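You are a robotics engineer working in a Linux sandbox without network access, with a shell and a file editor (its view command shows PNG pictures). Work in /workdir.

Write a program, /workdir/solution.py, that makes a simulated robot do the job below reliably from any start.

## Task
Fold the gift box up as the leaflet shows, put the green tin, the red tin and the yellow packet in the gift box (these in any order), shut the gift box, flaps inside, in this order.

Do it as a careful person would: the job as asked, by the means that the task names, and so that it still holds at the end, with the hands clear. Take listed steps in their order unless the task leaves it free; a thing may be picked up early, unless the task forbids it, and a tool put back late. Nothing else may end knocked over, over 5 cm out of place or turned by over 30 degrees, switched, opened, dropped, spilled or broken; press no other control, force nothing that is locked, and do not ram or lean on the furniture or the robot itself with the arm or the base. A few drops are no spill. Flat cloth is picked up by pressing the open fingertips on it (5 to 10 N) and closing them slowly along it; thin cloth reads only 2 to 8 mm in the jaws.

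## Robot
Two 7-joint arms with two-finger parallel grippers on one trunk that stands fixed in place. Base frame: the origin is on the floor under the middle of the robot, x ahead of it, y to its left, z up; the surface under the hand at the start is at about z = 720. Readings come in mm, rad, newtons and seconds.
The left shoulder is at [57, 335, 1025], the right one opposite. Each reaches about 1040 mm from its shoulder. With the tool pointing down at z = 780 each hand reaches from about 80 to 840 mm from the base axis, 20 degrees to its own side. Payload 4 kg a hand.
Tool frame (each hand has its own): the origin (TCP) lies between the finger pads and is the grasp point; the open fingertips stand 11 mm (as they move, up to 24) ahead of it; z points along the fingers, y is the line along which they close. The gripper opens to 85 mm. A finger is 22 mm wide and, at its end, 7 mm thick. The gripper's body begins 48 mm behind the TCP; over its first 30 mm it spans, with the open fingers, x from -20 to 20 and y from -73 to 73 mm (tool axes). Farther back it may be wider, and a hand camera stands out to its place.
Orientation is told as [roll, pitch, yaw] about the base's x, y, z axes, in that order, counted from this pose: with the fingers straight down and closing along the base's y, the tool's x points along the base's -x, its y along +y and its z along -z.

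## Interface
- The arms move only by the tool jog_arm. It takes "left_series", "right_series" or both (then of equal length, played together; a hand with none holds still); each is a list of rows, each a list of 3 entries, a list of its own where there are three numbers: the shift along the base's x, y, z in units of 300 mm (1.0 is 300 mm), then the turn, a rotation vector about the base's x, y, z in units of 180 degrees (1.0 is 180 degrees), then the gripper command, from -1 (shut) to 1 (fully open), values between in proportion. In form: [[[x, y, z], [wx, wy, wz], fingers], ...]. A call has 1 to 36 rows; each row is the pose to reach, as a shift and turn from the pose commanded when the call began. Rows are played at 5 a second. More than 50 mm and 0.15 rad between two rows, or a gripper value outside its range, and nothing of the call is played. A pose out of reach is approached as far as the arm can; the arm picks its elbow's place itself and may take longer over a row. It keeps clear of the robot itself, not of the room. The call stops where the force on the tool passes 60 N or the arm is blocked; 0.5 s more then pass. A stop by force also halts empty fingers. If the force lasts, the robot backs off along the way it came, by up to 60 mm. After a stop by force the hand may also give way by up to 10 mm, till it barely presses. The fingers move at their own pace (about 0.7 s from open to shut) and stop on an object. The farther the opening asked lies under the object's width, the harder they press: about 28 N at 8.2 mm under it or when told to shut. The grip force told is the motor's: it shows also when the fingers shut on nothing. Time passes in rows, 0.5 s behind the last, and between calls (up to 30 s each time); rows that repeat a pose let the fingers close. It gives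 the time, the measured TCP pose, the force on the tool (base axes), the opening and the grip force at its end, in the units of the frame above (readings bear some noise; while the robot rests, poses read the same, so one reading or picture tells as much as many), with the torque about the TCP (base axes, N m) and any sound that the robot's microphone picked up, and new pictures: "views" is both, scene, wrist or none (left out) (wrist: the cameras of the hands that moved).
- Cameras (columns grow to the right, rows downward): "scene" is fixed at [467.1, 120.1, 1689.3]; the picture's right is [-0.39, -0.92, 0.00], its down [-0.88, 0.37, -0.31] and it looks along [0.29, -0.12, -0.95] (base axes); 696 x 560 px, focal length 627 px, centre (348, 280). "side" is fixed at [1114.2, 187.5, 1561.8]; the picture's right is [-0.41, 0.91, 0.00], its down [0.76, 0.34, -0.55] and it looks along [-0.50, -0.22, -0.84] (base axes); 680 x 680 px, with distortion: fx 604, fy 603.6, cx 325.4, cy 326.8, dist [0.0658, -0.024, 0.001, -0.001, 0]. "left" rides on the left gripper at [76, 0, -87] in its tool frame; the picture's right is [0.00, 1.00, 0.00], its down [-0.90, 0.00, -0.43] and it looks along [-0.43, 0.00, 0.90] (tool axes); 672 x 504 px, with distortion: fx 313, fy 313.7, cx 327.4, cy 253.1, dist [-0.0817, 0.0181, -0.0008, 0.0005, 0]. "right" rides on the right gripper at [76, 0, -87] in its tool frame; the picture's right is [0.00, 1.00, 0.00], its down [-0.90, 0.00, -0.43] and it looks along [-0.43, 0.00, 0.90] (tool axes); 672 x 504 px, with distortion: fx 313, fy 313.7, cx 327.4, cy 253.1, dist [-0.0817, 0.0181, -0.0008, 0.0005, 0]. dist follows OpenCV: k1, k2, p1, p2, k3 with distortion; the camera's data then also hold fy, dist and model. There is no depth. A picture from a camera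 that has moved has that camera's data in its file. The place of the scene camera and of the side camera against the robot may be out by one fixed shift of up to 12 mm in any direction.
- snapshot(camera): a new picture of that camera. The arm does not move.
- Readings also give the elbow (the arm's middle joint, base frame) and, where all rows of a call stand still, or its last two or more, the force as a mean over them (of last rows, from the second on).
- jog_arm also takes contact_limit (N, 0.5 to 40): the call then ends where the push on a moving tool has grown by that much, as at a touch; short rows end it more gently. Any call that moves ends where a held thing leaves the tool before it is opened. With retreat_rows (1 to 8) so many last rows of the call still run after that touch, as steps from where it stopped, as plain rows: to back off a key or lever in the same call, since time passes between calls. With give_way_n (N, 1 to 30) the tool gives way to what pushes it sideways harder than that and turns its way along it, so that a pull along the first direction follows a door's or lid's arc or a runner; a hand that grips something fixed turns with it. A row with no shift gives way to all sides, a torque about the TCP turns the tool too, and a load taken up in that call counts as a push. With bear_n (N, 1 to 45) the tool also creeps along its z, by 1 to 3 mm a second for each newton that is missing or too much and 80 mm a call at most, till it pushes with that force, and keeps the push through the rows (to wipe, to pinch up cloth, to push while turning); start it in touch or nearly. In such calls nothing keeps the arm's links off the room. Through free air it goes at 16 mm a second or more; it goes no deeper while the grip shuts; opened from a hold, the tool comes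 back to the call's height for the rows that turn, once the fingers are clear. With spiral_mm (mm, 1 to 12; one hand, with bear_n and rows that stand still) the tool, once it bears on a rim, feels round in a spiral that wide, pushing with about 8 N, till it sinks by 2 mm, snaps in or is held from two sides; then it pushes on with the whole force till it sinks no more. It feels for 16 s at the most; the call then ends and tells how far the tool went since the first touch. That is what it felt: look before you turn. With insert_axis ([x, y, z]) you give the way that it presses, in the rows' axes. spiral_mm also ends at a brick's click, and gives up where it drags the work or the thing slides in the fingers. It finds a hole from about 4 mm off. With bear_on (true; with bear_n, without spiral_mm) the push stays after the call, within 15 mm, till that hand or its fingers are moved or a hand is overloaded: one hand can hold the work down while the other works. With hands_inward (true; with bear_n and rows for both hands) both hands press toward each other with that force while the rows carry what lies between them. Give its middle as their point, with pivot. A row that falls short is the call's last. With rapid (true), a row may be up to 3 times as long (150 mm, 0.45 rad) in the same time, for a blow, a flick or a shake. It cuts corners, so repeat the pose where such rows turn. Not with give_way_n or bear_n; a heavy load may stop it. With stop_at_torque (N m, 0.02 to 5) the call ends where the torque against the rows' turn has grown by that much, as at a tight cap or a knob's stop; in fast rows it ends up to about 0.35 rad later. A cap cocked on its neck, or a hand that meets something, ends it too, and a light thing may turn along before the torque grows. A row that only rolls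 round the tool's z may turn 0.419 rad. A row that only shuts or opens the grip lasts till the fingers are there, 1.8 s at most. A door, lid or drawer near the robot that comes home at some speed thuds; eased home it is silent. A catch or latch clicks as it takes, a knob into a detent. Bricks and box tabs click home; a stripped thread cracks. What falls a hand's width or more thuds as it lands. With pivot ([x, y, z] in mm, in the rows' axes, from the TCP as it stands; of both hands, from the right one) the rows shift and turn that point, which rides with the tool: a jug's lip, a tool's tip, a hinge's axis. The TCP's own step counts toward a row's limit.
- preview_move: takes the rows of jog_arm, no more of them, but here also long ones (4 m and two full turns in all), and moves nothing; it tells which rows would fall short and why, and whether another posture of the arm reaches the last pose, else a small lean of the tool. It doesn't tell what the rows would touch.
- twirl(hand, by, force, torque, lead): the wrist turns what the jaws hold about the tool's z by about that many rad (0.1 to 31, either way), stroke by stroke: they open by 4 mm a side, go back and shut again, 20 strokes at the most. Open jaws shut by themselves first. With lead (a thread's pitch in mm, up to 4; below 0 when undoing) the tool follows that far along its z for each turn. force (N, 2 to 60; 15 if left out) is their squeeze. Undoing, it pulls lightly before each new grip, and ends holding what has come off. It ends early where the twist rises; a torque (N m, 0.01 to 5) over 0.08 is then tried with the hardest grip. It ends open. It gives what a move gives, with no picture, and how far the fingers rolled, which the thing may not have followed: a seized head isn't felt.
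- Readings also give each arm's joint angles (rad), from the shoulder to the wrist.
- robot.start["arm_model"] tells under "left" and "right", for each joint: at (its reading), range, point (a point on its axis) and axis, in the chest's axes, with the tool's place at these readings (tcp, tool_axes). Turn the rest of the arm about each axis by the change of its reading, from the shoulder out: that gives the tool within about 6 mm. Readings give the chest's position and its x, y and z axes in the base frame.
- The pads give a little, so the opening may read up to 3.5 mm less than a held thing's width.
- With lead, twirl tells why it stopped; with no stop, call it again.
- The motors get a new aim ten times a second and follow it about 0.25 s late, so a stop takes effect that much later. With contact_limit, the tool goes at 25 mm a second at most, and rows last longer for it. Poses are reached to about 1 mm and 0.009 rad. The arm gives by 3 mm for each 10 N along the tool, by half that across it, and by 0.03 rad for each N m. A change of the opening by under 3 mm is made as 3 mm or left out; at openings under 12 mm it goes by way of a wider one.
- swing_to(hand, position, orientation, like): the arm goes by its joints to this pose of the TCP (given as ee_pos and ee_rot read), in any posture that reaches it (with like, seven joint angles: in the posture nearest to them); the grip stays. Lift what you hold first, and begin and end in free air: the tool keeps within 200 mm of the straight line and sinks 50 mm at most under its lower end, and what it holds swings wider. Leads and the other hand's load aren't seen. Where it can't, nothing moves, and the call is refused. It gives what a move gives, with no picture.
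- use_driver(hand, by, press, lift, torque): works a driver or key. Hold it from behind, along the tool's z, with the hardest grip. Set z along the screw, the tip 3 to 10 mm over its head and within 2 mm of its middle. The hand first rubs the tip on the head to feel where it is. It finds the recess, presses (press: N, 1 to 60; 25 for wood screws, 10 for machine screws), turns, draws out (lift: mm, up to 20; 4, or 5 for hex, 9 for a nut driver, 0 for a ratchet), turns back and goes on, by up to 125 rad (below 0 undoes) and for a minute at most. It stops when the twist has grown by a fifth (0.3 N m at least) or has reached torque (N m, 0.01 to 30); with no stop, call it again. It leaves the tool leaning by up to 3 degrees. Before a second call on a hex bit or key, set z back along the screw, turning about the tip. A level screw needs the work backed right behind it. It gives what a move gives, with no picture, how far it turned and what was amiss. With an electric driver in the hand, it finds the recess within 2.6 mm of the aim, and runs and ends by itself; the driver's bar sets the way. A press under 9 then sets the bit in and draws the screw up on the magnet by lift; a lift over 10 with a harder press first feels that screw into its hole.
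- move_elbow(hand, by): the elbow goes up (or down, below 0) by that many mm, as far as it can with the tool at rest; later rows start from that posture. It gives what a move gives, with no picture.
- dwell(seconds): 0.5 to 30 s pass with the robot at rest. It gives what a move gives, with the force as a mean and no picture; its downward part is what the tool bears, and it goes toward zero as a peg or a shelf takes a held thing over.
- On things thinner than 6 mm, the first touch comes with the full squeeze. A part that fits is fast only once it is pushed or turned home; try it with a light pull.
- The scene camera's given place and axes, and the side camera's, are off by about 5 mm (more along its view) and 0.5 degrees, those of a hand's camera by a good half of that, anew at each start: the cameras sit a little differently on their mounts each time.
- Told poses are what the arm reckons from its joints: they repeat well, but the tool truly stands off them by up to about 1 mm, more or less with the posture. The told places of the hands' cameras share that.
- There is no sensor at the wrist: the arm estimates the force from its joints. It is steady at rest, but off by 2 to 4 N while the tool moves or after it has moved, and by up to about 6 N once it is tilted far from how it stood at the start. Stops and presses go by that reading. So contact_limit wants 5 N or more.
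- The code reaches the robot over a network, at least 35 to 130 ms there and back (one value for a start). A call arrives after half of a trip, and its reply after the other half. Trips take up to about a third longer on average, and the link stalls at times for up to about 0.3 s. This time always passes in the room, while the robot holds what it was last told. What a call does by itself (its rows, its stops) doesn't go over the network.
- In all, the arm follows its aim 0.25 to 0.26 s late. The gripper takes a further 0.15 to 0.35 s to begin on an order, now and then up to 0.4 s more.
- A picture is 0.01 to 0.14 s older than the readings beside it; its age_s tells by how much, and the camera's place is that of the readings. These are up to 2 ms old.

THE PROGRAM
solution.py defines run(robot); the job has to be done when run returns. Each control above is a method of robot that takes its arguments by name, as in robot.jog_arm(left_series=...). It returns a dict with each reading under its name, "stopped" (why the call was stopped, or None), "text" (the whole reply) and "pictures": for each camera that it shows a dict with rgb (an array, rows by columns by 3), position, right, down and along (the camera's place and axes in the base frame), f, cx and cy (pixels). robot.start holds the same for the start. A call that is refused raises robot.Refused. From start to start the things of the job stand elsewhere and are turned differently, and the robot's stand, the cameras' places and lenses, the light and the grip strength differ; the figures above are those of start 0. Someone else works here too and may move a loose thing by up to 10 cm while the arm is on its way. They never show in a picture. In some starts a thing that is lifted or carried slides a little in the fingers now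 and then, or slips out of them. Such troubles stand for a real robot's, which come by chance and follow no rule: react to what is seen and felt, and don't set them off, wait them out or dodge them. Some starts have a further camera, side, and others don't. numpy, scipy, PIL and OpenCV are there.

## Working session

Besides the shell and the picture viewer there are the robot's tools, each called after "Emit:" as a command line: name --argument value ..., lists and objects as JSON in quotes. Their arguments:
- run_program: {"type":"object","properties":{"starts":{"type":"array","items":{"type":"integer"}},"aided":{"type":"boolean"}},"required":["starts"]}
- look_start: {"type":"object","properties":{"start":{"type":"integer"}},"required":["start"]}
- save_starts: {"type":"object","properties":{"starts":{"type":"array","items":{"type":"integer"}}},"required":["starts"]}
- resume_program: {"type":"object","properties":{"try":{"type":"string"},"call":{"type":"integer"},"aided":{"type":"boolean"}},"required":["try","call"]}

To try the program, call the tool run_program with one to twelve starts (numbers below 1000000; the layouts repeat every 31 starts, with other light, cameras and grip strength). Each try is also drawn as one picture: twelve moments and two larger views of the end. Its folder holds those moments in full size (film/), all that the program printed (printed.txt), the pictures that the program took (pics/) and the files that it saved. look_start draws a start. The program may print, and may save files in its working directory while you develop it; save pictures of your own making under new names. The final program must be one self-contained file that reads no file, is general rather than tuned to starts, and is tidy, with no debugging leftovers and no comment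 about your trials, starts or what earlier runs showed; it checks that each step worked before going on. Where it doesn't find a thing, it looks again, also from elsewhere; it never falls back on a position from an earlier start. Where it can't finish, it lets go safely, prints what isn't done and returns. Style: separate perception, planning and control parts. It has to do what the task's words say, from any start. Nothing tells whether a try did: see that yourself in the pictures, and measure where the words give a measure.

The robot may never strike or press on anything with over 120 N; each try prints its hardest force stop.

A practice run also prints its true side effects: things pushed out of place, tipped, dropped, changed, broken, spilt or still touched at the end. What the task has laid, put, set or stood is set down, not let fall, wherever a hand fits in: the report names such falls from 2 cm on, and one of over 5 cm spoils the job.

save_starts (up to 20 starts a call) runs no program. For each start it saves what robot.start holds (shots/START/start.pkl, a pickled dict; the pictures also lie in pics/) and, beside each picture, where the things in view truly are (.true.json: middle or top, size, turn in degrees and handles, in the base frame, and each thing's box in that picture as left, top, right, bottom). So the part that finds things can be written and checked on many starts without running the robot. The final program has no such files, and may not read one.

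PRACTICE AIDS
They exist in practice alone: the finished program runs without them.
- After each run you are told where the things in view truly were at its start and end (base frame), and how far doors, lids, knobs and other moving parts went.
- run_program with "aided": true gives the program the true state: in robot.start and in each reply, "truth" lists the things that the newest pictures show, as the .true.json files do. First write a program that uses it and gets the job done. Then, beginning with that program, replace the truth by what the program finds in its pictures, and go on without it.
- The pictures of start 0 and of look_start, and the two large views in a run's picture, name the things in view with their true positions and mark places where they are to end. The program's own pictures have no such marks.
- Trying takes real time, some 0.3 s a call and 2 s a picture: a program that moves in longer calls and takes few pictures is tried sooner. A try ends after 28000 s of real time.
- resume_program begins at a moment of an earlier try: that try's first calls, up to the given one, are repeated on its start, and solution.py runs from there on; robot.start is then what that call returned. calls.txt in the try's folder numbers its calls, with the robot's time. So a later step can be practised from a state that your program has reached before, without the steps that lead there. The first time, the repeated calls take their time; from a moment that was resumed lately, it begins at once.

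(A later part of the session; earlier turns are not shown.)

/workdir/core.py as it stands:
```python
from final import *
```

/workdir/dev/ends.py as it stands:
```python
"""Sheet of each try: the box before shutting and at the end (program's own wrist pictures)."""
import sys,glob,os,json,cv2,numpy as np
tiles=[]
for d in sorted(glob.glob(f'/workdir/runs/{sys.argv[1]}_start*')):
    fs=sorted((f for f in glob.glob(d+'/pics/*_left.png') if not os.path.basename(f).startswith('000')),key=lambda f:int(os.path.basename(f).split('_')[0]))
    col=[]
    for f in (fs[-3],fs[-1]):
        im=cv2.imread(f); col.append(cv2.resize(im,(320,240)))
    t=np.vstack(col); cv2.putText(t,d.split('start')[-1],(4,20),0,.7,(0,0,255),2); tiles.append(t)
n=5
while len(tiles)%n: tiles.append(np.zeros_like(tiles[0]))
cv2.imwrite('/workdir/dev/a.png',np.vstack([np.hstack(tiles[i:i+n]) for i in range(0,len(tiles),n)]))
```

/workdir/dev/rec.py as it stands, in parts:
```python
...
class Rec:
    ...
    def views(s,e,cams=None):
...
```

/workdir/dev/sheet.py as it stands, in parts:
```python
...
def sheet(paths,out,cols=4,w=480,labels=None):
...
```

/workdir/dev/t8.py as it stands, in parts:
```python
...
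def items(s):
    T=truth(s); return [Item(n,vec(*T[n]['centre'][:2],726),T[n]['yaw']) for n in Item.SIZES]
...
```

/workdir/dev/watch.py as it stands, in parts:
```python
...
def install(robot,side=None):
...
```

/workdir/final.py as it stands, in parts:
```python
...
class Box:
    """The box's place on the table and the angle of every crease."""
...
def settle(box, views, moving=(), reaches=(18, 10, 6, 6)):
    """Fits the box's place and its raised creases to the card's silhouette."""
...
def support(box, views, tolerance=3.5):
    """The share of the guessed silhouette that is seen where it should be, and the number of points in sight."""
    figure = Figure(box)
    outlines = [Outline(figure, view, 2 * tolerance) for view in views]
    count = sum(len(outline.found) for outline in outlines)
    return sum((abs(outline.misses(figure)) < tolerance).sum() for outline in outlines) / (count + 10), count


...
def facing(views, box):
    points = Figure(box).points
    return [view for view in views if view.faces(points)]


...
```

View /workdir/runs/062_start90425/film.png

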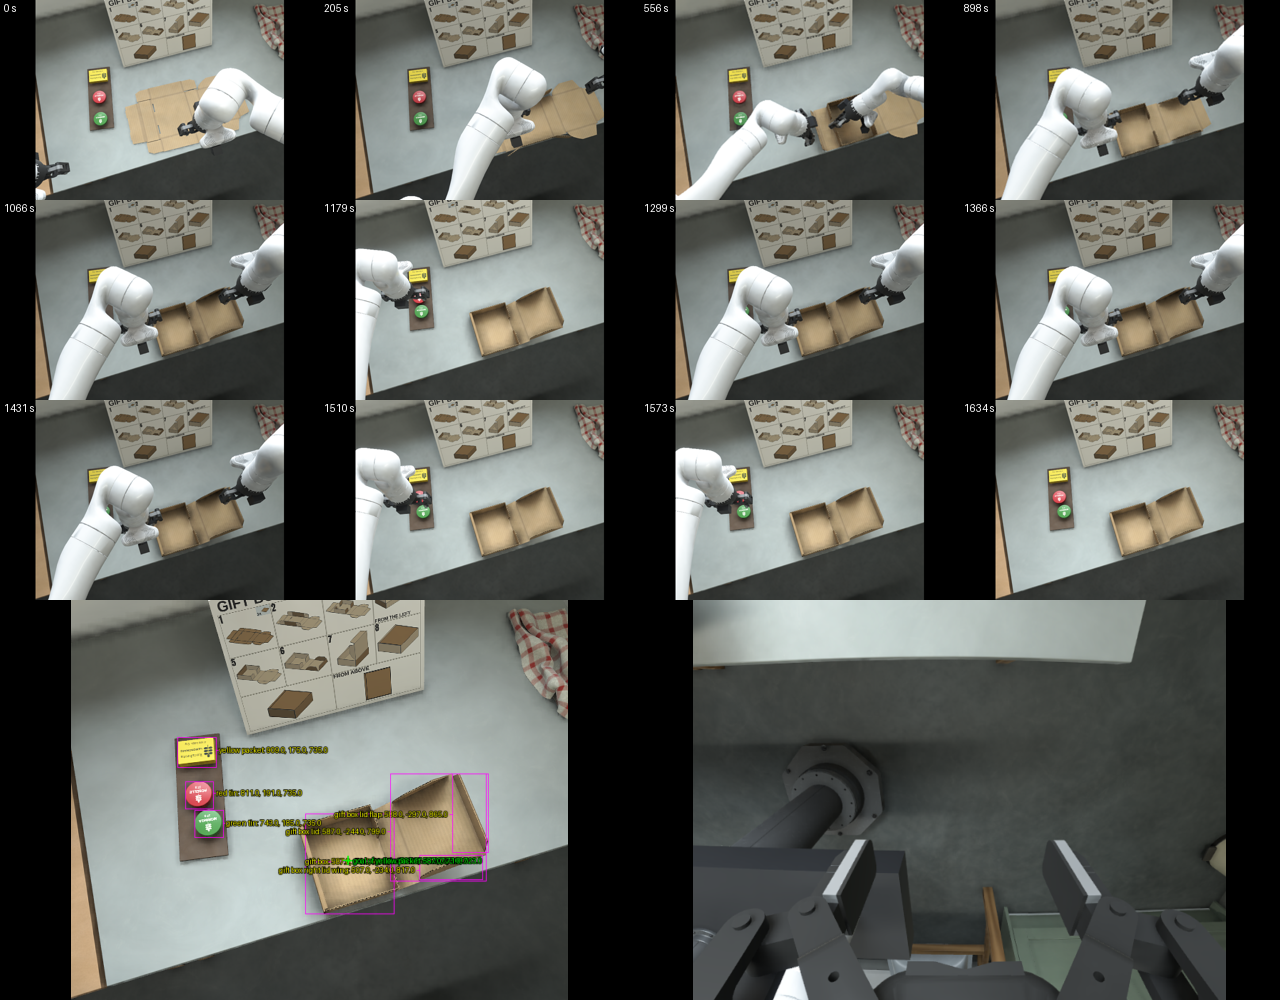

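```bash
cd /workdir && ls runs/062_start90425/pics | grep png | tr '\n' ' '; echo; awk '{printf "%s:%s:%s ", $1,$2,substr($4,1,3)}' runs/062_start90425/calls.txt | cut -c1-200; ls runs/062_start90425 runs/062_start90425/film; cat dev/sheet.py
```

```text
000_left.png 000_right.png 000_scene.png 000_side.png 001_scene.png 002_right.png 003_left.png 004_side.png 009_scene.png 010_right.png 011_left.png 012_side.png 018_scene.png 019_right.png 020_left.png 021_side.png 025_scene.png 026_right.png 027_left.png 028_side.png 037_scene.png 038_left.png 039_side.png 061_scene.png 062_right.png 063_left.png 064_side.png 068_scene.png 069_right.png 070_left.png 071_side.png 084_scene.png 085_right.png 086_left.png 087_side.png 090_scene.png 091_right.png 092_left.png 093_side.png 102_scene.png 103_right.png 104_side.png 124_scene.png 125_right.png 126_left.png 127_side.png 131_scene.png 132_right.png 133_left.png 134_side.png 143_scene.png 144_right.png 145_side.png 160_scene.png 161_right.png 162_left.png 163_side.png 166_scene.png 167_right.png 168_left.png 169_side.png 176_scene.png 177_right.png 178_side.png 192_scene.png 193_right.png 194_left.png 195_side.png 198_scene.png 199_right.png 200_left.png 201_side.png 209_scene.png 210_right.png 211_side.png 225_scene.png 226_right.png 227_left.png 228_side.png 231_scene.png 232_right.png 233_left.png 234_side.png 242_scene.png 243_left.png 244_side.png 259_scene.png 260_right.png 261_left.png 262_side.png 265_scene.png 266_right.png 267_left.png 268_side.png 274_scene.png 275_left.png 276_side.png 293_scene.png 294_right.png 295_left.png 296_side.png 299_scene.png 300_right.png 301_left.png 302_side.png 308_scene.png 309_left.png 310_side.png 324_scene.png 325_right.png 326_left.png 327_side.png 330_scene.png 331_right.png 332_left.png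 333_side.png 339_scene.png 340_left.png 341_side.png 360_scene.png 361_right.png 362_left.png 363_side.png 366_scene.png 367_right.png 368_left.png 369_side.png 379_scene.png 380_right.png 381_left.png 382_side.png 385_scene.png 386_right.png 387_left.png 388_side.png 396_scene.png 397_right.png 398_side.png 415_scene.png 416_right.png 417_left.png 418_side.png 421_scene.png 422_right.png 423_left.png 424_side.png 432_scene.png 433_right.png 434_side.png 451_scene.png 452_right.png 453_left.png 454_side.png 457_scene.png 458_right.png 459_left.png 460_side.png 468_scene.png 469_right.png 470_side.png 487_scene.png 488_right.png 489_left.png 490_side.png 493_scene.png 494_right.png 495_left.png 496_side.png 503_scene.png 504_right.png 505_side.png 518_scene.png 519_right.png 520_left.png 521_side.png 524_scene.png 525_right.png 526_left.png 527_side.png 529_scene.png 530_right.png 531_left.png 532_side.png 539_scene.png 540_right.png 541_left.png 542_side.png 545_scene.png 546_right.png 547_left.png 548_side.png 550_scene.png 551_right.png 552_left.png 553_side.png 558_scene.png 559_right.png 560_side.png 571_scene.png 572_right.png 573_left.png 574_side.png 577_scene.png 578_right.png 579_left.png 580_side.png 582_scene.png 583_right.png 584_left.png 585_side.png 590_scene.png 591_right.png 592_side.png 603_scene.png 604_right.png 605_left.png 606_side.png 609_scene.png 610_right.png 611_left.png 612_side.png 614_scene.png 615_right.png 616_left.png 617_side.png 622_scene.png 623_right.png 624_side.png 635_scene.png 636_right.png 637_left.png 638_side.png 641_scene.png 642_right.png 643_left.png 644_side.png 646_scene.png 647_right.png 648_left.png 649_side.png 654_scene.png 655_right.png 656_side.png 667_scene.png 668_right.png 669_left.png 670_side.png 673_scene.png 674_right.png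 675_left.png 676_side.png 678_scene.png 679_right.png 680_left.png 681_side.png 686_scene.png 687_right.png 688_side.png 699_scene.png 700_right.png 701_left.png 702_side.png 705_scene.png 706_right.png 707_left.png 708_side.png 710_scene.png 711_right.png 712_left.png 713_side.png 718_scene.png 719_right.png 720_side.png 731_scene.png 732_right.png 733_left.png 734_side.png 737_scene.png 738_right.png 739_left.png 740_side.png 742_scene.png 743_right.png 744_left.png 745_side.png 750_scene.png 751_right.png 752_side.png 763_scene.png 764_right.png 765_left.png 766_side.png 769_scene.png 770_right.png 771_left.png 772_side.png 774_scene.png 775_right.png 776_left.png 777_side.png 782_scene.png 783_right.png 784_side.png 795_scene.png 796_right.png 797_left.png 798_side.png 
1:0.1:sna 2:0.3:sna 3:0.5:sna 4:0.7:sna 5:4.8:jog 6:11.6:swi 7:12.4:jog 8:12.5:sna 9:12.7:sna 10:12.9:sna 11:13.1:sna 12:23.1:swi 13:33.2:swi 14:34.0:jog 15:34.1:sna 16:34.4:sna 17:34.6:sna 18:34.7:sn
runs/062_start90425:
calls.txt
film
film.png
pics
printed.txt
solution.py

runs/062_start90425/film:
00_0s.png
01_205s.png
02_556s.png
03_898s.png
04_1066s.png
05_1179s.png
06_1299s.png
07_1366s.png
08_1431s.png
09_1510s.png
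10_1573s.png
11_1634s.png
import sys,cv2,numpy as np
def sheet(paths,out,cols=4,w=480,labels=None):
    ims=[]
    for i,p in enumerate(paths):
        im=cv2.imread(p) if isinstance(p,str) else p
        h=int(im.shape[0]*w/im.shape[1]); im=cv2.resize(im,(w,h),interpolation=cv2.INTER_AREA)
        if labels: cv2.putText(im,str(labels[i]),(5,20),0,0.7,(0,0,255),2)
        ims.append(im)
    H=max(i.shape[0] for i in ims)
    rows=(len(ims)+cols-1)//cols
    S=np.zeros((rows*H,cols*w,3),np.uint8)
    for i,im in enumerate(ims):
        S[(i//cols)*H:(i//cols)*H+im.shape[0],(i%cols)*w:(i%cols+1)*w]=im
    cv2.imwrite(out,S)
```

```bash
cd /workdir && python - <<'E'
import sys; sys.path.insert(0,'dev')
from sheet import sheet
d='runs/062_start90425/pics/'
fs=['558_scene','559_right','560_side','360_scene','361_right','362_left']
sheet([d+f+'.png' for f in fs],'dev/a.png',3,560,fs)
E
sed -n 283,335p runs/062_start90425/calls.txt | tr '\n' ';'; echo; sed -n 283,335p runs/062_start443609/calls.txt | tr '\n' ';'
```

```text
283 620.7 s dwell;284 623.3 s jog_arm;285 624.3 s jog_arm;286 629.5 s swing_to;287 630.9 s jog_arm;288 632.1 s jog_arm;289 634.6 s jog_arm;290 638.5 s jog_arm;291 640.1 s jog_arm;292 640.2 s snapshot;293 640.3 s snapshot;294 640.5 s snapshot;295 640.7 s snapshot;296 646.9 s swing_to;297 649.2 s jog_arm;298 649.3 s snapshot;299 649.5 s snapshot;300 649.6 s snapshot;301 649.9 s snapshot;302 651.8 s jog_arm;303 654.9 s jog_arm;304 656.3 s jog_arm;305 657.3 s jog_arm;306 662.4 s jog_arm;307 662.5 s snapshot;308 662.7 s snapshot;309 662.8 s snapshot;310 664.4 s jog_arm;311 667.8 s jog_arm;312 675.6 s jog_arm;313 679.5 s jog_arm;314 681.2 s jog_arm;315 684.2 s jog_arm;316 685.3 s jog_arm;317 686.3 s jog_arm;318 687.2 s jog_arm;319 689.8 s jog_arm;320 691.7 s jog_arm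;321 695.5 s jog_arm;322 697.0 s jog_arm;323 698.2 s jog_arm;324 700.4 s jog_arm;325 707.5 s swing_to;326 709.1 s jog_arm;327 709.3 s snapshot;328 709.4 s snapshot;329 709.6 s snapshot;330 709.8 s snapshot;331 712.7 s jog_arm;332 713.9 s jog_arm;333 714.0 s snapshot;334 714.2 s snapshot;335 714.4 s snapshot;
283 643.1 s jog_arm;284 645.0 s jog_arm;285 647.5 s jog_arm;286 651.2 s jog_arm;287 652.8 s jog_arm;288 652.8 s snapshot;289 652.9 s snapshot;290 653.1 s snapshot;291 653.2 s snapshot;292 659.1 s swing_to;293 661.6 s jog_arm;294 661.7 s snapshot;295 661.8 s snapshot;296 661.9 s snapshot;297 662.0 s snapshot;298 663.8 s jog_arm;299 667.6 s jog_arm;300 669.0 s jog_arm;301 669.7 s jog_arm;302 674.8 s jog_arm;303 675.1 s snapshot;304 675.2 s snapshot;305 675.3 s snapshot;306 677.5 s jog_arm;307 680.9 s jog_arm;308 688.8 s jog_arm;309 692.6 s jog_arm;310 695.5 s jog_arm;311 696.5 s jog_arm;312 697.5 s jog_arm;313 698.2 s jog_arm;314 700.0 s jog_arm;315 702.3 s jog_arm;316 705.9 s jog_arm;317 707.2 s jog_arm;318 708.5 s jog_arm;319 711.0 s jog_arm;320 718.1 s swing_to;321 719.5 s jog_arm;322 719.5 s snapshot;323 719.7 s snapshot;324 719.8 s snapshot;325 719.9 s snapshot;326 722.6 s jog_arm;327 723.8 s jog_arm;328 723.8 s snapshot;329 723.9 s snapshot;330 724.0 s snapshot;331 724.2 s snapshot;332 725.7 s jog_arm;333 729.1 s jog_arm;334 731.4 s jog_arm;335 734.4 s jog_arm;
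```

View /workdir/dev/a.png

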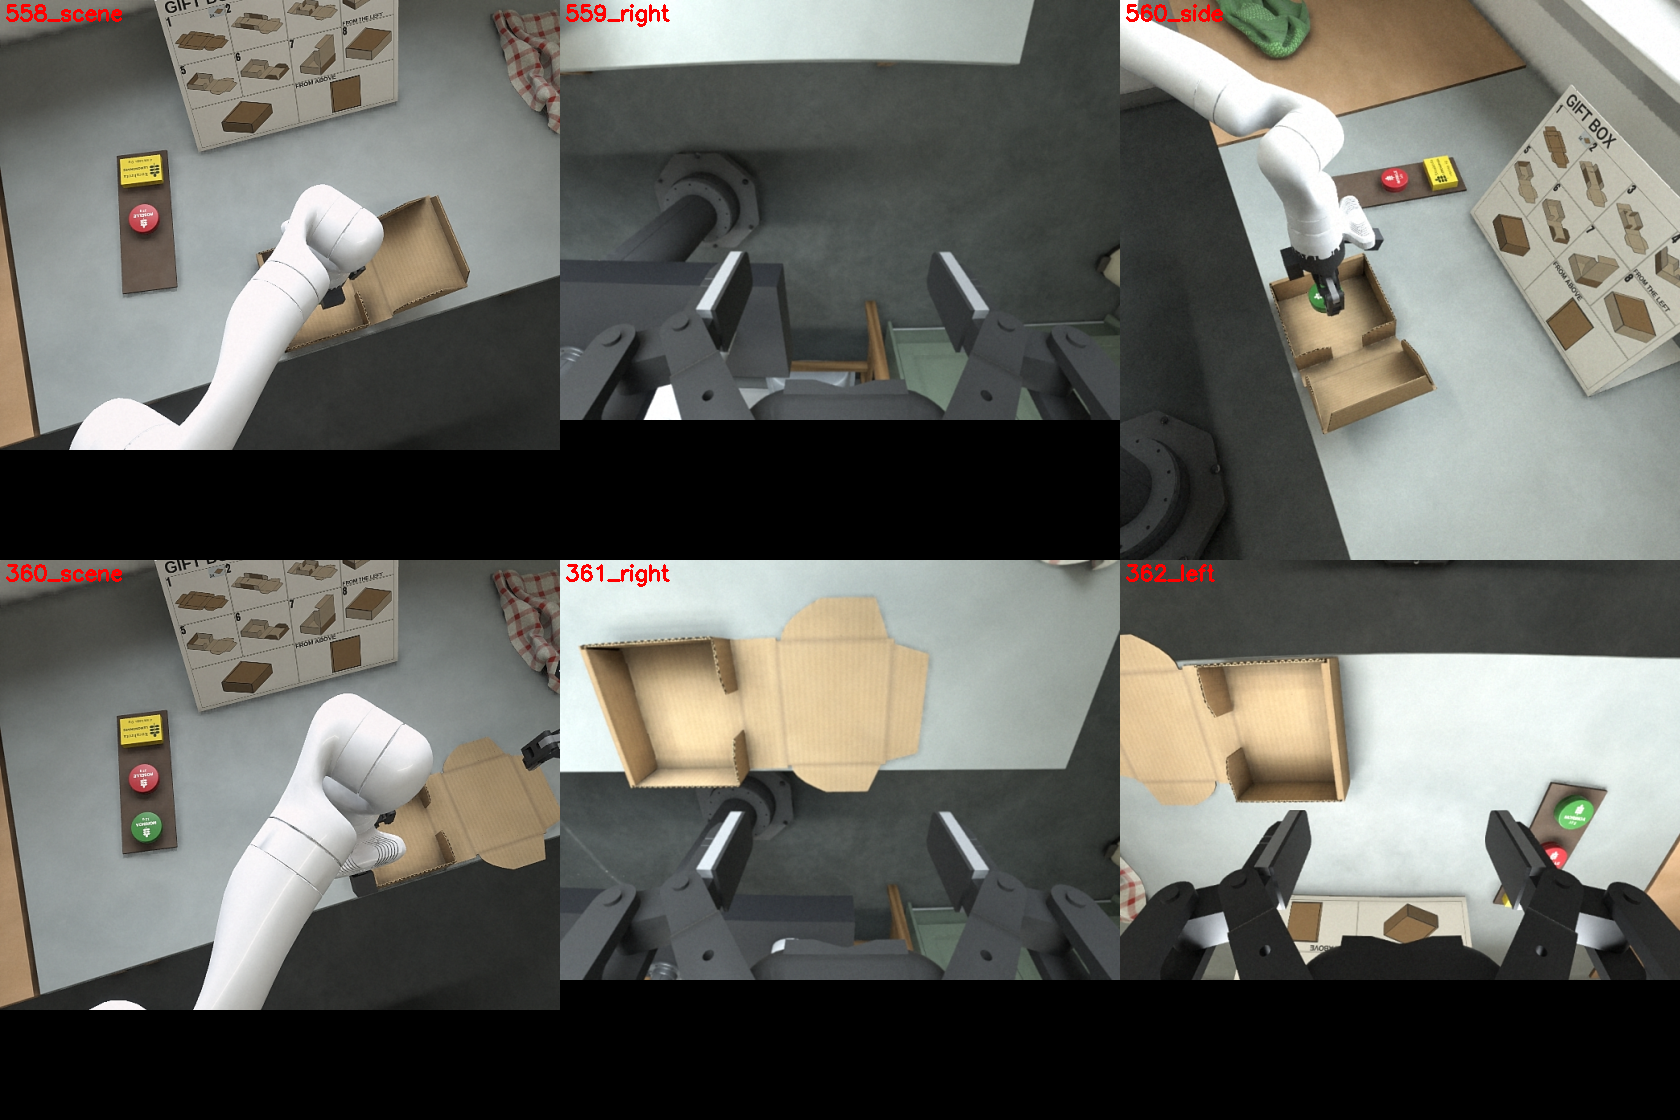

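```bash
cd /workdir && cp final.py dev/final_062.py && cat > solution.py <<'E'
import sys; sys.path.insert(0,'/workdir/dev')
import watch, final
def run(robot):
    spy=watch.install(robot,side=True)
    final.run(spy)
E
cat dev/harness.py
export OMP_NUM_THREADS=1; python dev/ends.py 062
```

```text
import sys; sys.path.insert(0,'/workdir')
import numpy as np, core
from core import *
NAMES={'right side':'near side','left side':'far side','right back ear':'near back ear','left back ear':'far back ear','right front ear':'near front ear','left front ear':'far front ear','front wall':'front','wall top':'top','inner wall':'inner','back wall':'back','lid':'lid','lid flap':'flap','right lid wing':'near wing','left lid wing':'far wing'}
SH={v:''.join(w[0] for w in v.split()).upper() if ' ' in v else v for v in NAMES.values()}
class Spy:
    """counts calls and collects truth"""
    def __init__(s,robot,n0=0):
        s._r=robot; s.start=robot.start; s.Refused=robot.Refused; s.n=n0; s.truth={}; s.fresh=set(); s.take(robot.start)
    def take(s,r):
        if r.get('truth'):
            for x in r['truth']: s.truth[x['name']]=x; s.fresh.add(x['name'])
    def __getattr__(s,k):
        f=getattr(s._r,k)
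        def g(**a):
            s.n+=1; r=f(**a); s.take(r)
            if k!='snapshot' and 'left_ee_pos' in r:
                fm=lambda v:','.join(f'{x:.1f}' for x in v)
                who=' '.join(f"{h[0].upper()}x{len(a[h+'_series'])}" for h in HANDS if h+'_series' in a) or a.get('hand','')
                with open('log.txt','a') as o: o.write(f"[{s.n}] t={r['time_s']:.1f} {k} {who} "+' '.join(f"| {h[0]} p={fm(r[h+'_ee_pos'])} F={fm(r[h+'_contact_force'])} w={r[h+'_width']:.1f}/{r[h+'_grasp_force']:.0f}" for h in HANDS)+f" {(r.get('stopped') or '')[:90]}\n")
            for l in r['text'].split('\n'):
                if 'sound' in l or 'click' in l or 'thud' in l: print(f'[{s.n}]',l[:100])
            if r.get('stopped'): print(f'[{s.n}] STOP',r['stopped'][:110])
            return r
        return g
    def box(s,snap=True,cams=('scene','side')):
        if snap:
            s.fresh=set()
            for c in cams:
                if c!='side' or s.side: s.snapshot(camera=c)
        b=s.truth['gift box']
        return Box(b['centre'][0],b['centre'][1],b['yaw'],{v:s.truth['gift box '+k]['now'] for k,v in NAMES.items() if 'gift box '+k in s.truth})
    side=True; brief=True
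    def show(s,tag,hands=None,snap=True,cams=('scene','side')):
        b=s.box(snap,cams); f=lambda v:','.join(f'{x:.0f}' for x in v)
        print(f"[{s.n}] {tag}:",f"{b.x:.0f},{b.y:.0f},{b.yaw:.0f} t"+str(s.truth["gift box"]["tilt"]),' '.join(f"{SH[v]}={b.angles[v]:.0f}{'' if 'gift box '+k in s.fresh else '?'}" for k,v in NAMES.items() if abs(b.angles[v])>1 and not (s.brief and ('side' in v or 'ear' in v.split()) and abs(b.angles[v]-90)<3.5)),
              *([f"| {h[0]} F={f(hands.force(h))} e={f(hands.measured(h)[0]-hands.aim[h][0])} w={hands.opening(h):.0f}/{hands.reading[h+'_grasp_force']:.0f}" for h in HANDS] if hands else []))
        return b

class TrueEyes:
    """truth instead of perception; records every look"""
    def __init__(s,spy,hands,save=True): s.spy=spy; s.hands=hands; s.k=0; s.save=save; s.tag=''
    def shoot(s):
        import pickle
        s.spy.fresh=set(); pics={}
        for c in ('scene','side','left','right'):
            if c in s.spy.start.get('pictures',{}) or c!='side' or s.spy.side:
                try: p=s.spy.snapshot(camera=c)['pictures'][c]
                except s.spy.Refused: s.spy.side=False; continue
                pics[c]={k:v for k,v in p.items() if k!='rgb'}; pics[c]['call']=s.spy.n
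        if s.save:
            rd={k:v for k,v in s.hands.reading.items() if k not in('pictures','truth')}
            pickle.dump(dict(pics=pics,reading=rd,truth=dict(s.spy.truth),fresh=s.spy.fresh,tag=s.tag),open(f'look{s.spy.n:04d}.pkl','wb'))
        s.k+=1
    last=None
    def box(s):
        if s.last is not s.hands.reading: s.shoot()
        s.last=s.hands.reading
        b=s.spy.box(False)
        cur={n:np.array(s.spy.truth[n]['centre'][:2]) for n in ['gift box',*Item.SIZES] if n in s.spy.truth}
        for n,p in cur.items():
            if n in s.prev and np.linalg.norm(p-s.prev[n])>20: print(f'[{s.spy.n}] MOVED {n} {s.prev[n]} -> {p} during {s.tag}')
        s.prev=cur
        return b
    prev={}
    def item(s,name):
        b=s.box(); t=s.spy.truth[name]
        return Item(name,vec(*t['centre'][:2],t['foot_top_z'][0]),t['yaw']),b
    def items_line(s):
        b=s.spy.box(False)
        return ' '.join('%s(%.0f,%.0f,%.0f y%.0f t%s)'%(n[0],*b.local(vec(*t['centre'][:2],t['foot_top_z'][0])),t['yaw']-b.yaw,t['tilt']) for n in Item.SIZES for t in [s.spy.truth.get(n)] if t)
```

View /workdir/dev/a.png

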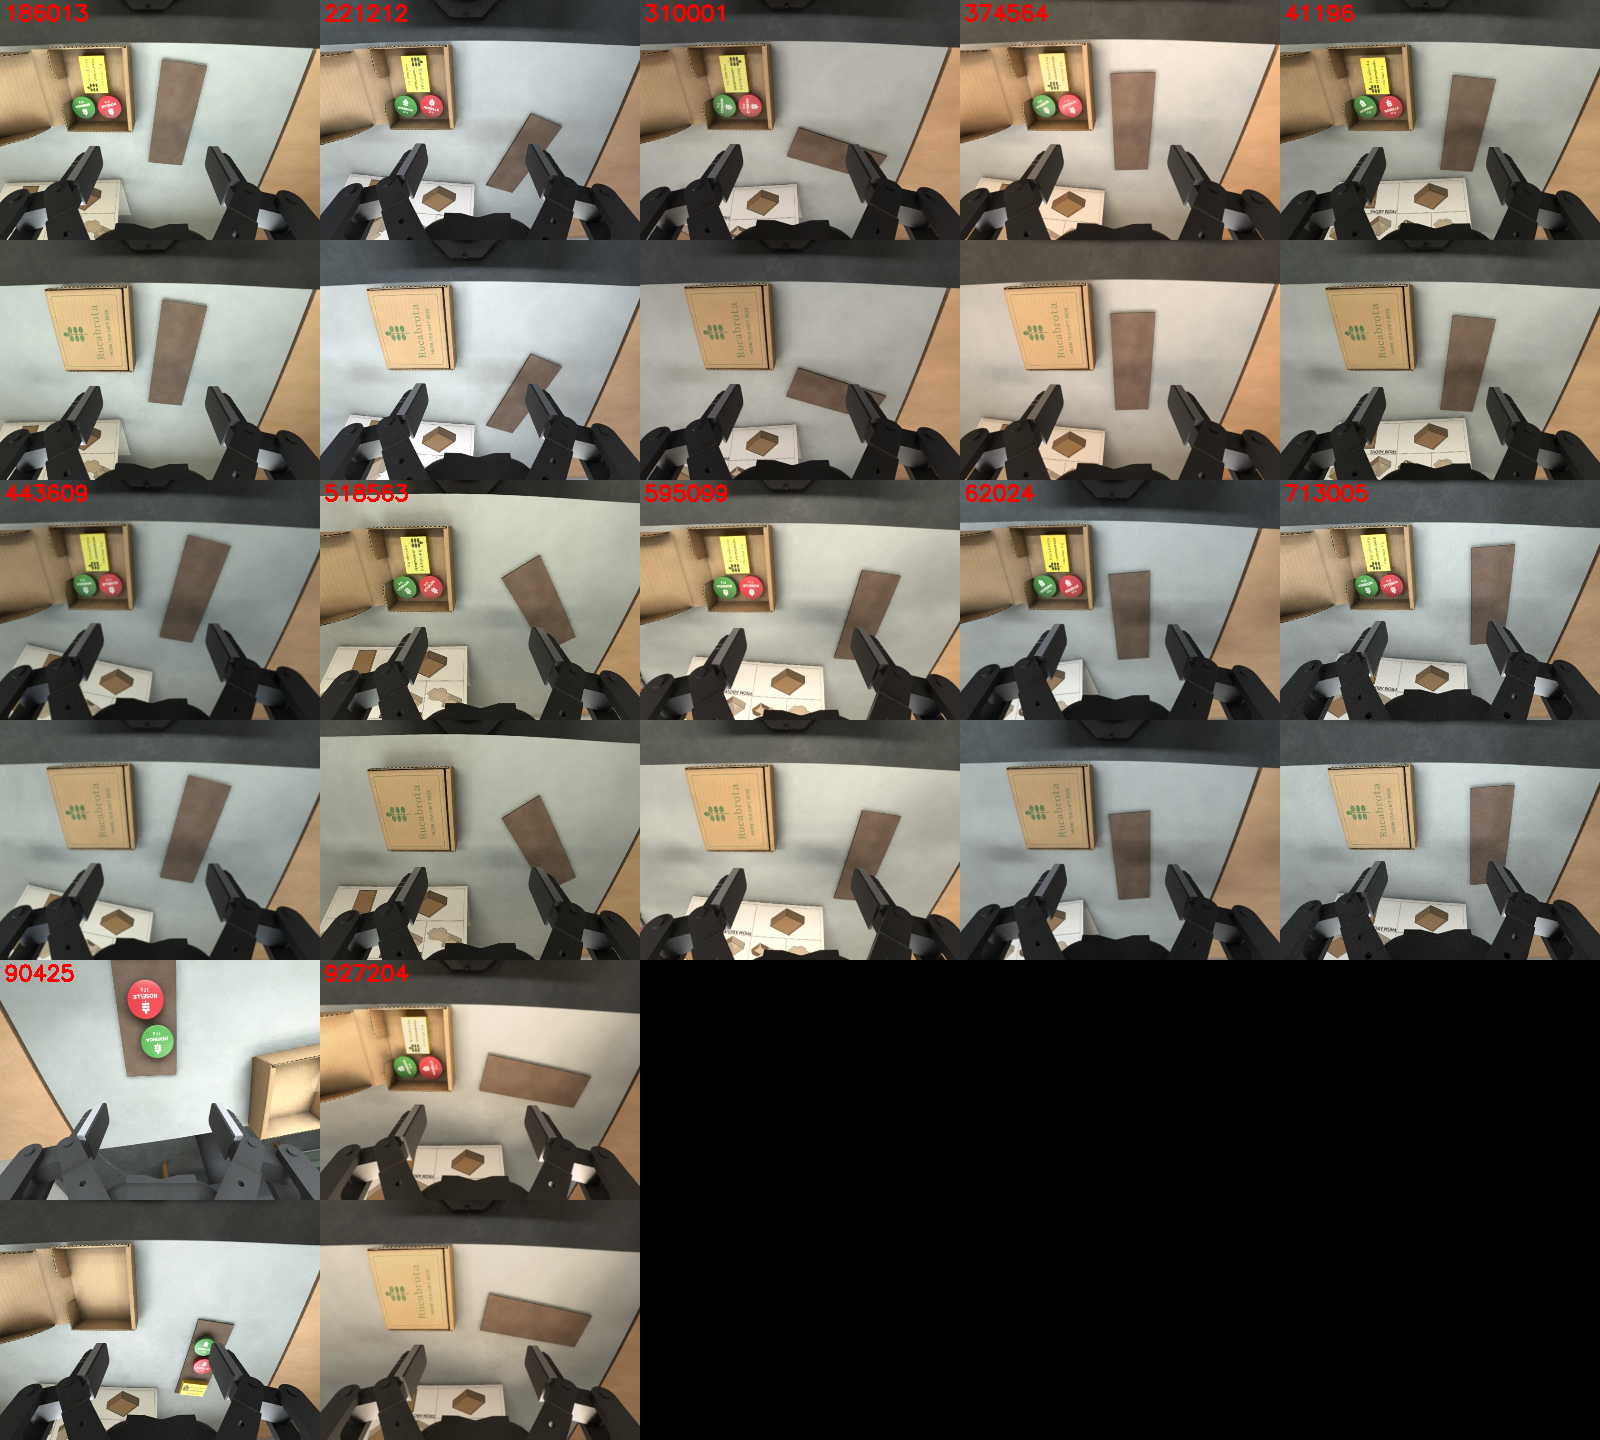

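Emit:
run_program --starts '[90425]' --aided true

```text
start 90425: the program ran to its end; ended at 1680 s after 775 calls; force stops 0; side effects: none; picture: runs/063_start90425/film.png
truly, at the start (base frame, mm): gift box middle [653.0, -85.0, 721.0], turned 177.0 degrees; green tin middle [717.0, 206.0, 735.0], turned 81.0 degrees; gift box inside top [653.0, -87.0, 723.0], turned 177.0 degrees; red tin middle [811.0, 191.0, 735.0], turned 81.0 degrees; yellow packet middle [909.0, 175.0, 735.0], turned 81.0 degrees; gift box right side middle [540.0, -80.0, 721.0], turned to -0.0 degrees (shut 90.0, open 0.0); gift box right back ear middle [535.0, -183.0, 721.0], turned to 0.0 degrees (shut 90.0, open 0.0); gift box back wall middle [648.0, -189.0, 721.0], turned to -0.0 degrees (shut 90.0, open 0.0); gift box right front ear middle [545.0, 22.0, 721.0], turned to -0.0 degrees (shut 90.0, open 0.0); gift box right lid wing middle [541.0, -285.0, 721.0], turned to 0.0 degrees (shut 90.0, open 0.0); gift box front wall middle [658.0, 18.0, 721.0], turned to -0.0 degrees (shut 90.0, open 0.0); gift box lid middle [643.0, -287.0, 721.0], turned to 0.0 degrees (shut 90.0, open 0.0); gift box wall top middle [659.0, 48.0, 721.0], turned to -0.0 degrees (shut 90.0, open 0.0); gift box left side middle [766.0, -91.0, 721.0], turned to -0.0 degrees (shut 90.0, open 0.0); gift box inner wall middle [660.0, 77.0, 721.0], turned to -0.0 degrees (shut 90.0, open 0.0); gift box left back ear middle [761.0, -193.0, 721.0], turned to 0.0 degrees (shut 90.0, open 0.0)
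truly, at the end (base frame, mm): gift box middle [585.0, -70.0, 721.0], turned -180.0 degrees; green tin middle [715.0, 192.0, 735.0], turned 81.0 degrees; gift box inside top [585.0, -72.0, 723.0], turned -180.0 degrees; red tin middle [811.0, 191.0, 735.0], turned 81.0 degrees; yellow packet middle [909.0, 175.0, 735.0], turned 81.0 degrees; gift box lid flap middle [587.0, -301.0, 862.0], turned to 57.6 degrees (shut 90.0, open 0.0); gift box right lid wing middle [506.0, -237.0, 815.0], turned to 95.1 degrees (shut 90.0, open 0.0); gift box lid middle [587.0, -246.0, 797.0], turned to -0.1 degrees (shut 90.0, open 0.0)
truly, parts that move: gift box right side turns from 90 (shut) to 0 (open) degrees: -0 at the start, -0 to 150.5 on the way, 89.8 at the end; gift box right back ear turns from 90 (shut) to 0 (open) degrees: 0 at the start, -43.4 to 150.1 on the way, 89.3 at the end; gift box back wall turns from 90 (shut) to 0 (open) degrees: -0 at the start, -1.6 to 84.3 on the way, 37.3 at the end; gift box right front ear turns from 90 (shut) to 0 (open) degrees: -0 at the start, -43.4 to 150.7 on the way, 89.6 at the end; gift box right lid wing turns from 90 (shut) to 0 (open) degrees: 0 at the start, -0.3 to 159 on the way, 95.1 at the end; gift box front wall turns from 90 (shut) to 0 (open) degrees: -0 at the start, -0 to 90.5 on the way, 89.5 at the end; gift box lid turns from 90 (shut) to 0 (open) degrees: 0 at the start, -0.6 to 12.7 on the way, -0.1 at the end; gift box wall top turns from 90 (shut) to 0 (open) degrees: -0 at the start, -0 to 113.7 on the way, 94.4 at the end
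[507] While trying to put the green tin in: the box has been moved
[539] While trying to put the green tin in: the box has been moved
[571] While trying to put the green tin in: the box has been moved
[603] While trying to put the green tin in: the box has been moved
[635] While trying to put the green tin in: the box has been moved
[667] While trying to put the green tin in: the box has been moved
[699] While trying to put the green tin in: the box has been moved
[731] While trying to put the green tin in: the box has been moved
[763] While trying to put the green tin in: the box has been moved
[773] Stopped: could not put the green tin in. Not done: put the items in, shut the box.
```

```bash
cd /workdir && export OMP_NUM_THREADS=1 && grep -E '^# (CAL|READ|GLANCE)' runs/063_start90425/log.txt | cut -c1-130 | head -62; cat > dev/t_gl.py <<'E'
import sys; sys.path[:0]=['/workdir','/workdir/dev']
from rec import *
R=Rec('063_90425')
print({k:np.round(v,2).tolist() for k,v in R.E[0]['errors'].items()})
for i,e in enumerate(R.E):
    if e['kind']=='glance' and (not e['ok'] or i<20):
        b=Box(*e['before']); V=facing(R.views(e),b); s=settle(b,V)
        print(i,e['ok'],np.round([s.x-b.x,s.y-b.y,s.yaw-b.yaw],1),np.round(support(s,V),2),[(v.name,np.round(support(s,[v]),2).tolist()) for v in V])
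E
python dev/t_gl.py
```

```text
# CAL True ['scene', 'right', 'left', 'side'] 653,-87,177 err -0.2,-1.8,-0.0 edge 488.0
# GLANCE e4 True 653,-87,177 err -0.2,-1.8,-0.0
# GLANCE e5 True 653,-87,177 err -1.2,-1.8,-0.0
# READ e6 [52] fold the near side True 655,-87,177 err -0.1,-1.1,0.1 NS=89/90 NBE=-22/-22 NFE=-21/-22
# GLANCE e7 True 655,-87,177 err -0.1,-1.1,0.1
# READ e8 [71] slide the box True 578,-221,180 err -0.4,-1.1,-0.4 
# GLANCE e9 True 578,-221,180 err -0.4,-1.1,-0.4
# GLANCE e10 True 578,-221,180 err -1.4,-0.1,-0.4
# READ e11 [106] fold the far side True 577,-223,179 err -0.2,-0.7,-0.8 FS=88/87 FBE=-14/-13 FFE=-12/-13
# GLANCE e12 True 577,-223,179 err -0.2,-0.7,-0.8
# GLANCE e13 True 577,-223,179 err -1.2,0.3,-0.8
# READ e14 [138] fold the near back ear True 578,-224,179 err -0.5,-1.6,-0.7 NBE=88/89
# GLANCE e15 True 578,-224,179 err -0.5,-1.6,-0.7
# GLANCE e16 True 578,-224,179 err -1.5,-0.6,-0.7
# READ e17 [169] fold the far back ear True 577,-225,179 err -0.6,-1.7,-0.2 FBE=90/89
# GLANCE e18 True 577,-225,179 err -0.6,-1.7,-0.2
# GLANCE e19 True 577,-225,179 err -1.6,0.3,-0.2
# READ e20 [201] fold the far front ear True 579,-226,179 err -0.4,-1.4,-0.0 FFE=85/89
# GLANCE e21 True 579,-226,179 err -0.4,-1.4,-0.0
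# GLANCE e22 True 579,-226,179 err -1.4,-1.4,-0.0
# READ e23 [232] fold the near front ear True 579,-227,179 err -0.5,-1.6,0.0 NFE=84/90
# GLANCE e24 True 579,-227,179 err -0.5,-1.6,0.0
# GLANCE e25 True 579,-227,179 err -0.5,-1.6,0.0
# READ e26 [265] raise the inner wall True 578,-227,179 err -0.6,-1.2,-0.4 front=-1/0 top=74/72
# GLANCE e27 True 578,-227,179 err -0.6,-1.2,-0.4
# GLANCE e28 True 578,-227,179 err -0.6,-1.2,-0.4
# READ e29 [295] raise the front wall True 579,-227,179 err -0.2,-1.2,-0.3 front=30/29 top=68/70
# GLANCE e30 True 579,-227,179 err -0.2,-1.2,-0.3
# GLANCE e31 True 579,-227,179 err -1.2,-1.2,-0.3
# READ e32 [330] lock the front wall True 578,-227,180 err -0.2,-1.3,-0.1 front=87/90 top=179/179
# GLANCE e36 True 578,-227,180 err -0.2,-1.3,-0.1
# READ e37 [349] slide the box True 577,-67,180 err -0.5,-0.9,-0.2 
# GLANCE e38 True 577,-67,180 err -0.5,-0.9,-0.2
# GLANCE e39 True 577,-67,180 err -1.5,-0.9,-0.2
# READ e40 [384] fold the near wing True 581,-68,181 err -0.4,-1.8,-0.4 NW=91/95
# GLANCE e41 True 581,-68,181 err -0.4,-1.8,-0.4
# GLANCE e42 True 581,-68,181 err -2.4,0.2,-0.4
# READ e43 [419] fold the far wing True 582,-70,180 err -0.6,-1.3,0.1 FW=101/100
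# GLANCE e44 True 582,-70,180 err -0.6,-1.3,0.1
# GLANCE e45 True 582,-70,180 err -1.6,-0.3,0.1
# READ e46 [454] fold the flap True 584,-71,180 err -0.8,-1.4,0.1 flap=59/57
# GLANCE e47 True 584,-71,180 err -0.8,-1.4,0.1
# GLANCE e48 True 584,-71,180 err -1.8,-1.4,0.1
# READ e49 [485] raise the lid True 584,-73,180 err -0.6,-2.8,0.1 back=38/37
# GLANCE e59 False 584,-73,180 err -0.6,-2.8,0.1
# READ e60 [517] put the green tin in True 584,-73,180 err -0.6,-2.8,0.2 
# GLANCE e71 False 584,-73,180 err -0.6,-2.8,0.2
# READ e72 [549] put the green tin in True 584,-73,180 err -0.5,-2.8,0.2 
# GLANCE e83 False 584,-73,180 err -0.5,-2.8,0.2
# READ e84 [581] put the green tin in True 584,-73,180 err -0.5,-2.8,0.2 
# GLANCE e95 False 584,-73,180 err -0.5,-2.8,0.2
# READ e96 [613] put the green tin in True 584,-73,180 err -0.5,-2.8,0.2 
# GLANCE e107 False 584,-73,180 err -0.5,-2.8,0.2
# READ e108 [645] put the green tin in True 584,-73,180 err -0.6,-2.9,0.2 
# GLANCE e119 False 584,-73,180 err -0.6,-2.9,0.2
# READ e120 [677] put the green tin in True 584,-73,180 err -0.5,-2.8,0.2 
# GLANCE e131 False 584,-73,180 err -0.5,-2.8,0.2
# READ e132 [709] put the green tin in True 584,-73,180 err -0.6,-2.8,0.2 
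# GLANCE e143 False 584,-73,180 err -0.6,-2.8,0.2
# READ e144 [741] put the green tin in True 585,-73,180 err -0.5,-2.8,0.2 
# GLANCE e155 False 585,-73,180 err -0.5,-2.8,0.2
# READ e156 [773] put the green tin in True 584,-73,180 err -0.5,-2.9,0.2 
{'scene': [2.9, 7.62, -8.31, -0.31, 0.29, -0.49], 'right': [-2.34, 1.18, -2.66, 0.14, 0.3, -0.19], 'left': [-1.16, -1.13, -0.87, 0.37, 0.35, -0.3], 'side': [-5.14, -0.59, 5.74, 0.18, -0.12, -0.27]}
4 True [-0.5  0.   0.1] [  1. 481.] [('scene', [0.94, 154.0]), ('right', [0.92, 109.0]), ('left', [0.83, 50.0]), ('side', [0.94, 168.0])]
5 True [ 1.5 -0.1 -0.1] [  1. 301.] [('scene', [0.85, 57.0]), ('left', [0.92, 117.0]), ('side', [0.93, 127.0])]
7 True [-0.3  0.1  0.1] [  1. 549.] [('scene', [0.92, 108.0]), ('right', [0.92, 141.0]), ('left', [0.75, 42.0]), ('side', [0.96, 258.0])]
9 True [-0.8  0.1  0.2] [  1. 595.] [('scene', [0.95, 231.0]), ('right', [0.88, 72.0]), ('left', [0.92, 117.0]), ('side', [0.94, 175.0])]
10 True [-0.2 -1.2  0.1] [  1. 490.] [('scene', [0.95, 206.0]), ('right', [0.9, 138.0]), ('side', [0.93, 146.0])]
12 True [-0.5 -0.4  0. ] [  1. 693.] [('scene', [0.96, 226.0]), ('right', [0.88, 74.0]), ('left', [0.88, 198.0]), ('side', [0.93, 195.0])]
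13 True [ 0.3 -1.   0. ] [  1. 489.] [('scene', [0.96, 230.0]), ('right', [0.94, 182.0]), ('side', [0.86, 77.0])]
15 True [ 0.5 -0.2 -0.1] [  1. 646.] [('scene', [0.93, 172.0]), ('right', [0.86, 64.0]), ('left', [0.92, 203.0]), ('side', [0.93, 207.0])]
16 True [ 0.2 -0.  -0. ] [  1. 467.] [('scene', [0.96, 214.0]), ('right', [0.93, 169.0]), ('side', [0.88, 84.0])]
18 True [ 0.8  0.2 -0. ] [  0.9 590. ] [('scene', [0.92, 170.0]), ('right', [0.86, 70.0]), ('left', [0.79, 175.0]), ('side', [0.93, 175.0])]
19 True [ 0.3 -0.5  0.1] [  0.9 433. ] [('scene', [0.89, 138.0]), ('right', [0.89, 129.0]), ('side', [0.92, 166.0])]
59 False [  0.2 -23.1  -0.1] [  0.8 469. ] [('scene', [0.82, 181.0]), ('right', [0.0, 0.0]), ('side', [0.81, 288.0])]
71 False [  0.3 -23.3  -0.1] [  0.8 470. ] [('scene', [0.82, 181.0]), ('right', [0.0, 0.0]), ('side', [0.81, 289.0])]
83 False [  0.2 -23.2  -0.1] [  0.8 472. ] [('scene', [0.83, 180.0]), ('right', [0.0, 0.0]), ('side', [0.81, 292.0])]
95 False [  0.2 -23.2  -0.1] [  0.8 474. ] [('scene', [0.83, 183.0]), ('right', [0.0, 0.0]), ('side', [0.8, 291.0])]
107 False [  0.2 -23.2  -0.1] [  0.8 473. ] [('scene', [0.83, 183.0]), ('right', [0.0, 0.0]), ('side', [0.81, 290.0])]
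119 False [  0.2 -23.2  -0.1] [  0.8 476. ] [('scene', [0.83, 183.0]), ('right', [0.0, 0.0]), ('side', [0.8, 293.0])]
131 False [  0.2 -23.3  -0.1] [  0.8 472. ] [('scene', [0.83, 182.0]), ('right', [0.0, 0.0]), ('side', [0.8, 290.0])]
143 False [  0.2 -23.2  -0.1] [  0.8 478. ] [('scene', [0.83, 182.0]), ('right', [0.0, 0.0]), ('side', [0.8, 296.0])]
155 False [  0.2 -23.1  -0.1] [  0.8 472. ] [('scene', [0.83, 182.0]), ('right', [0.0, 0.0]), ('side', [0.8, 290.0])]
```

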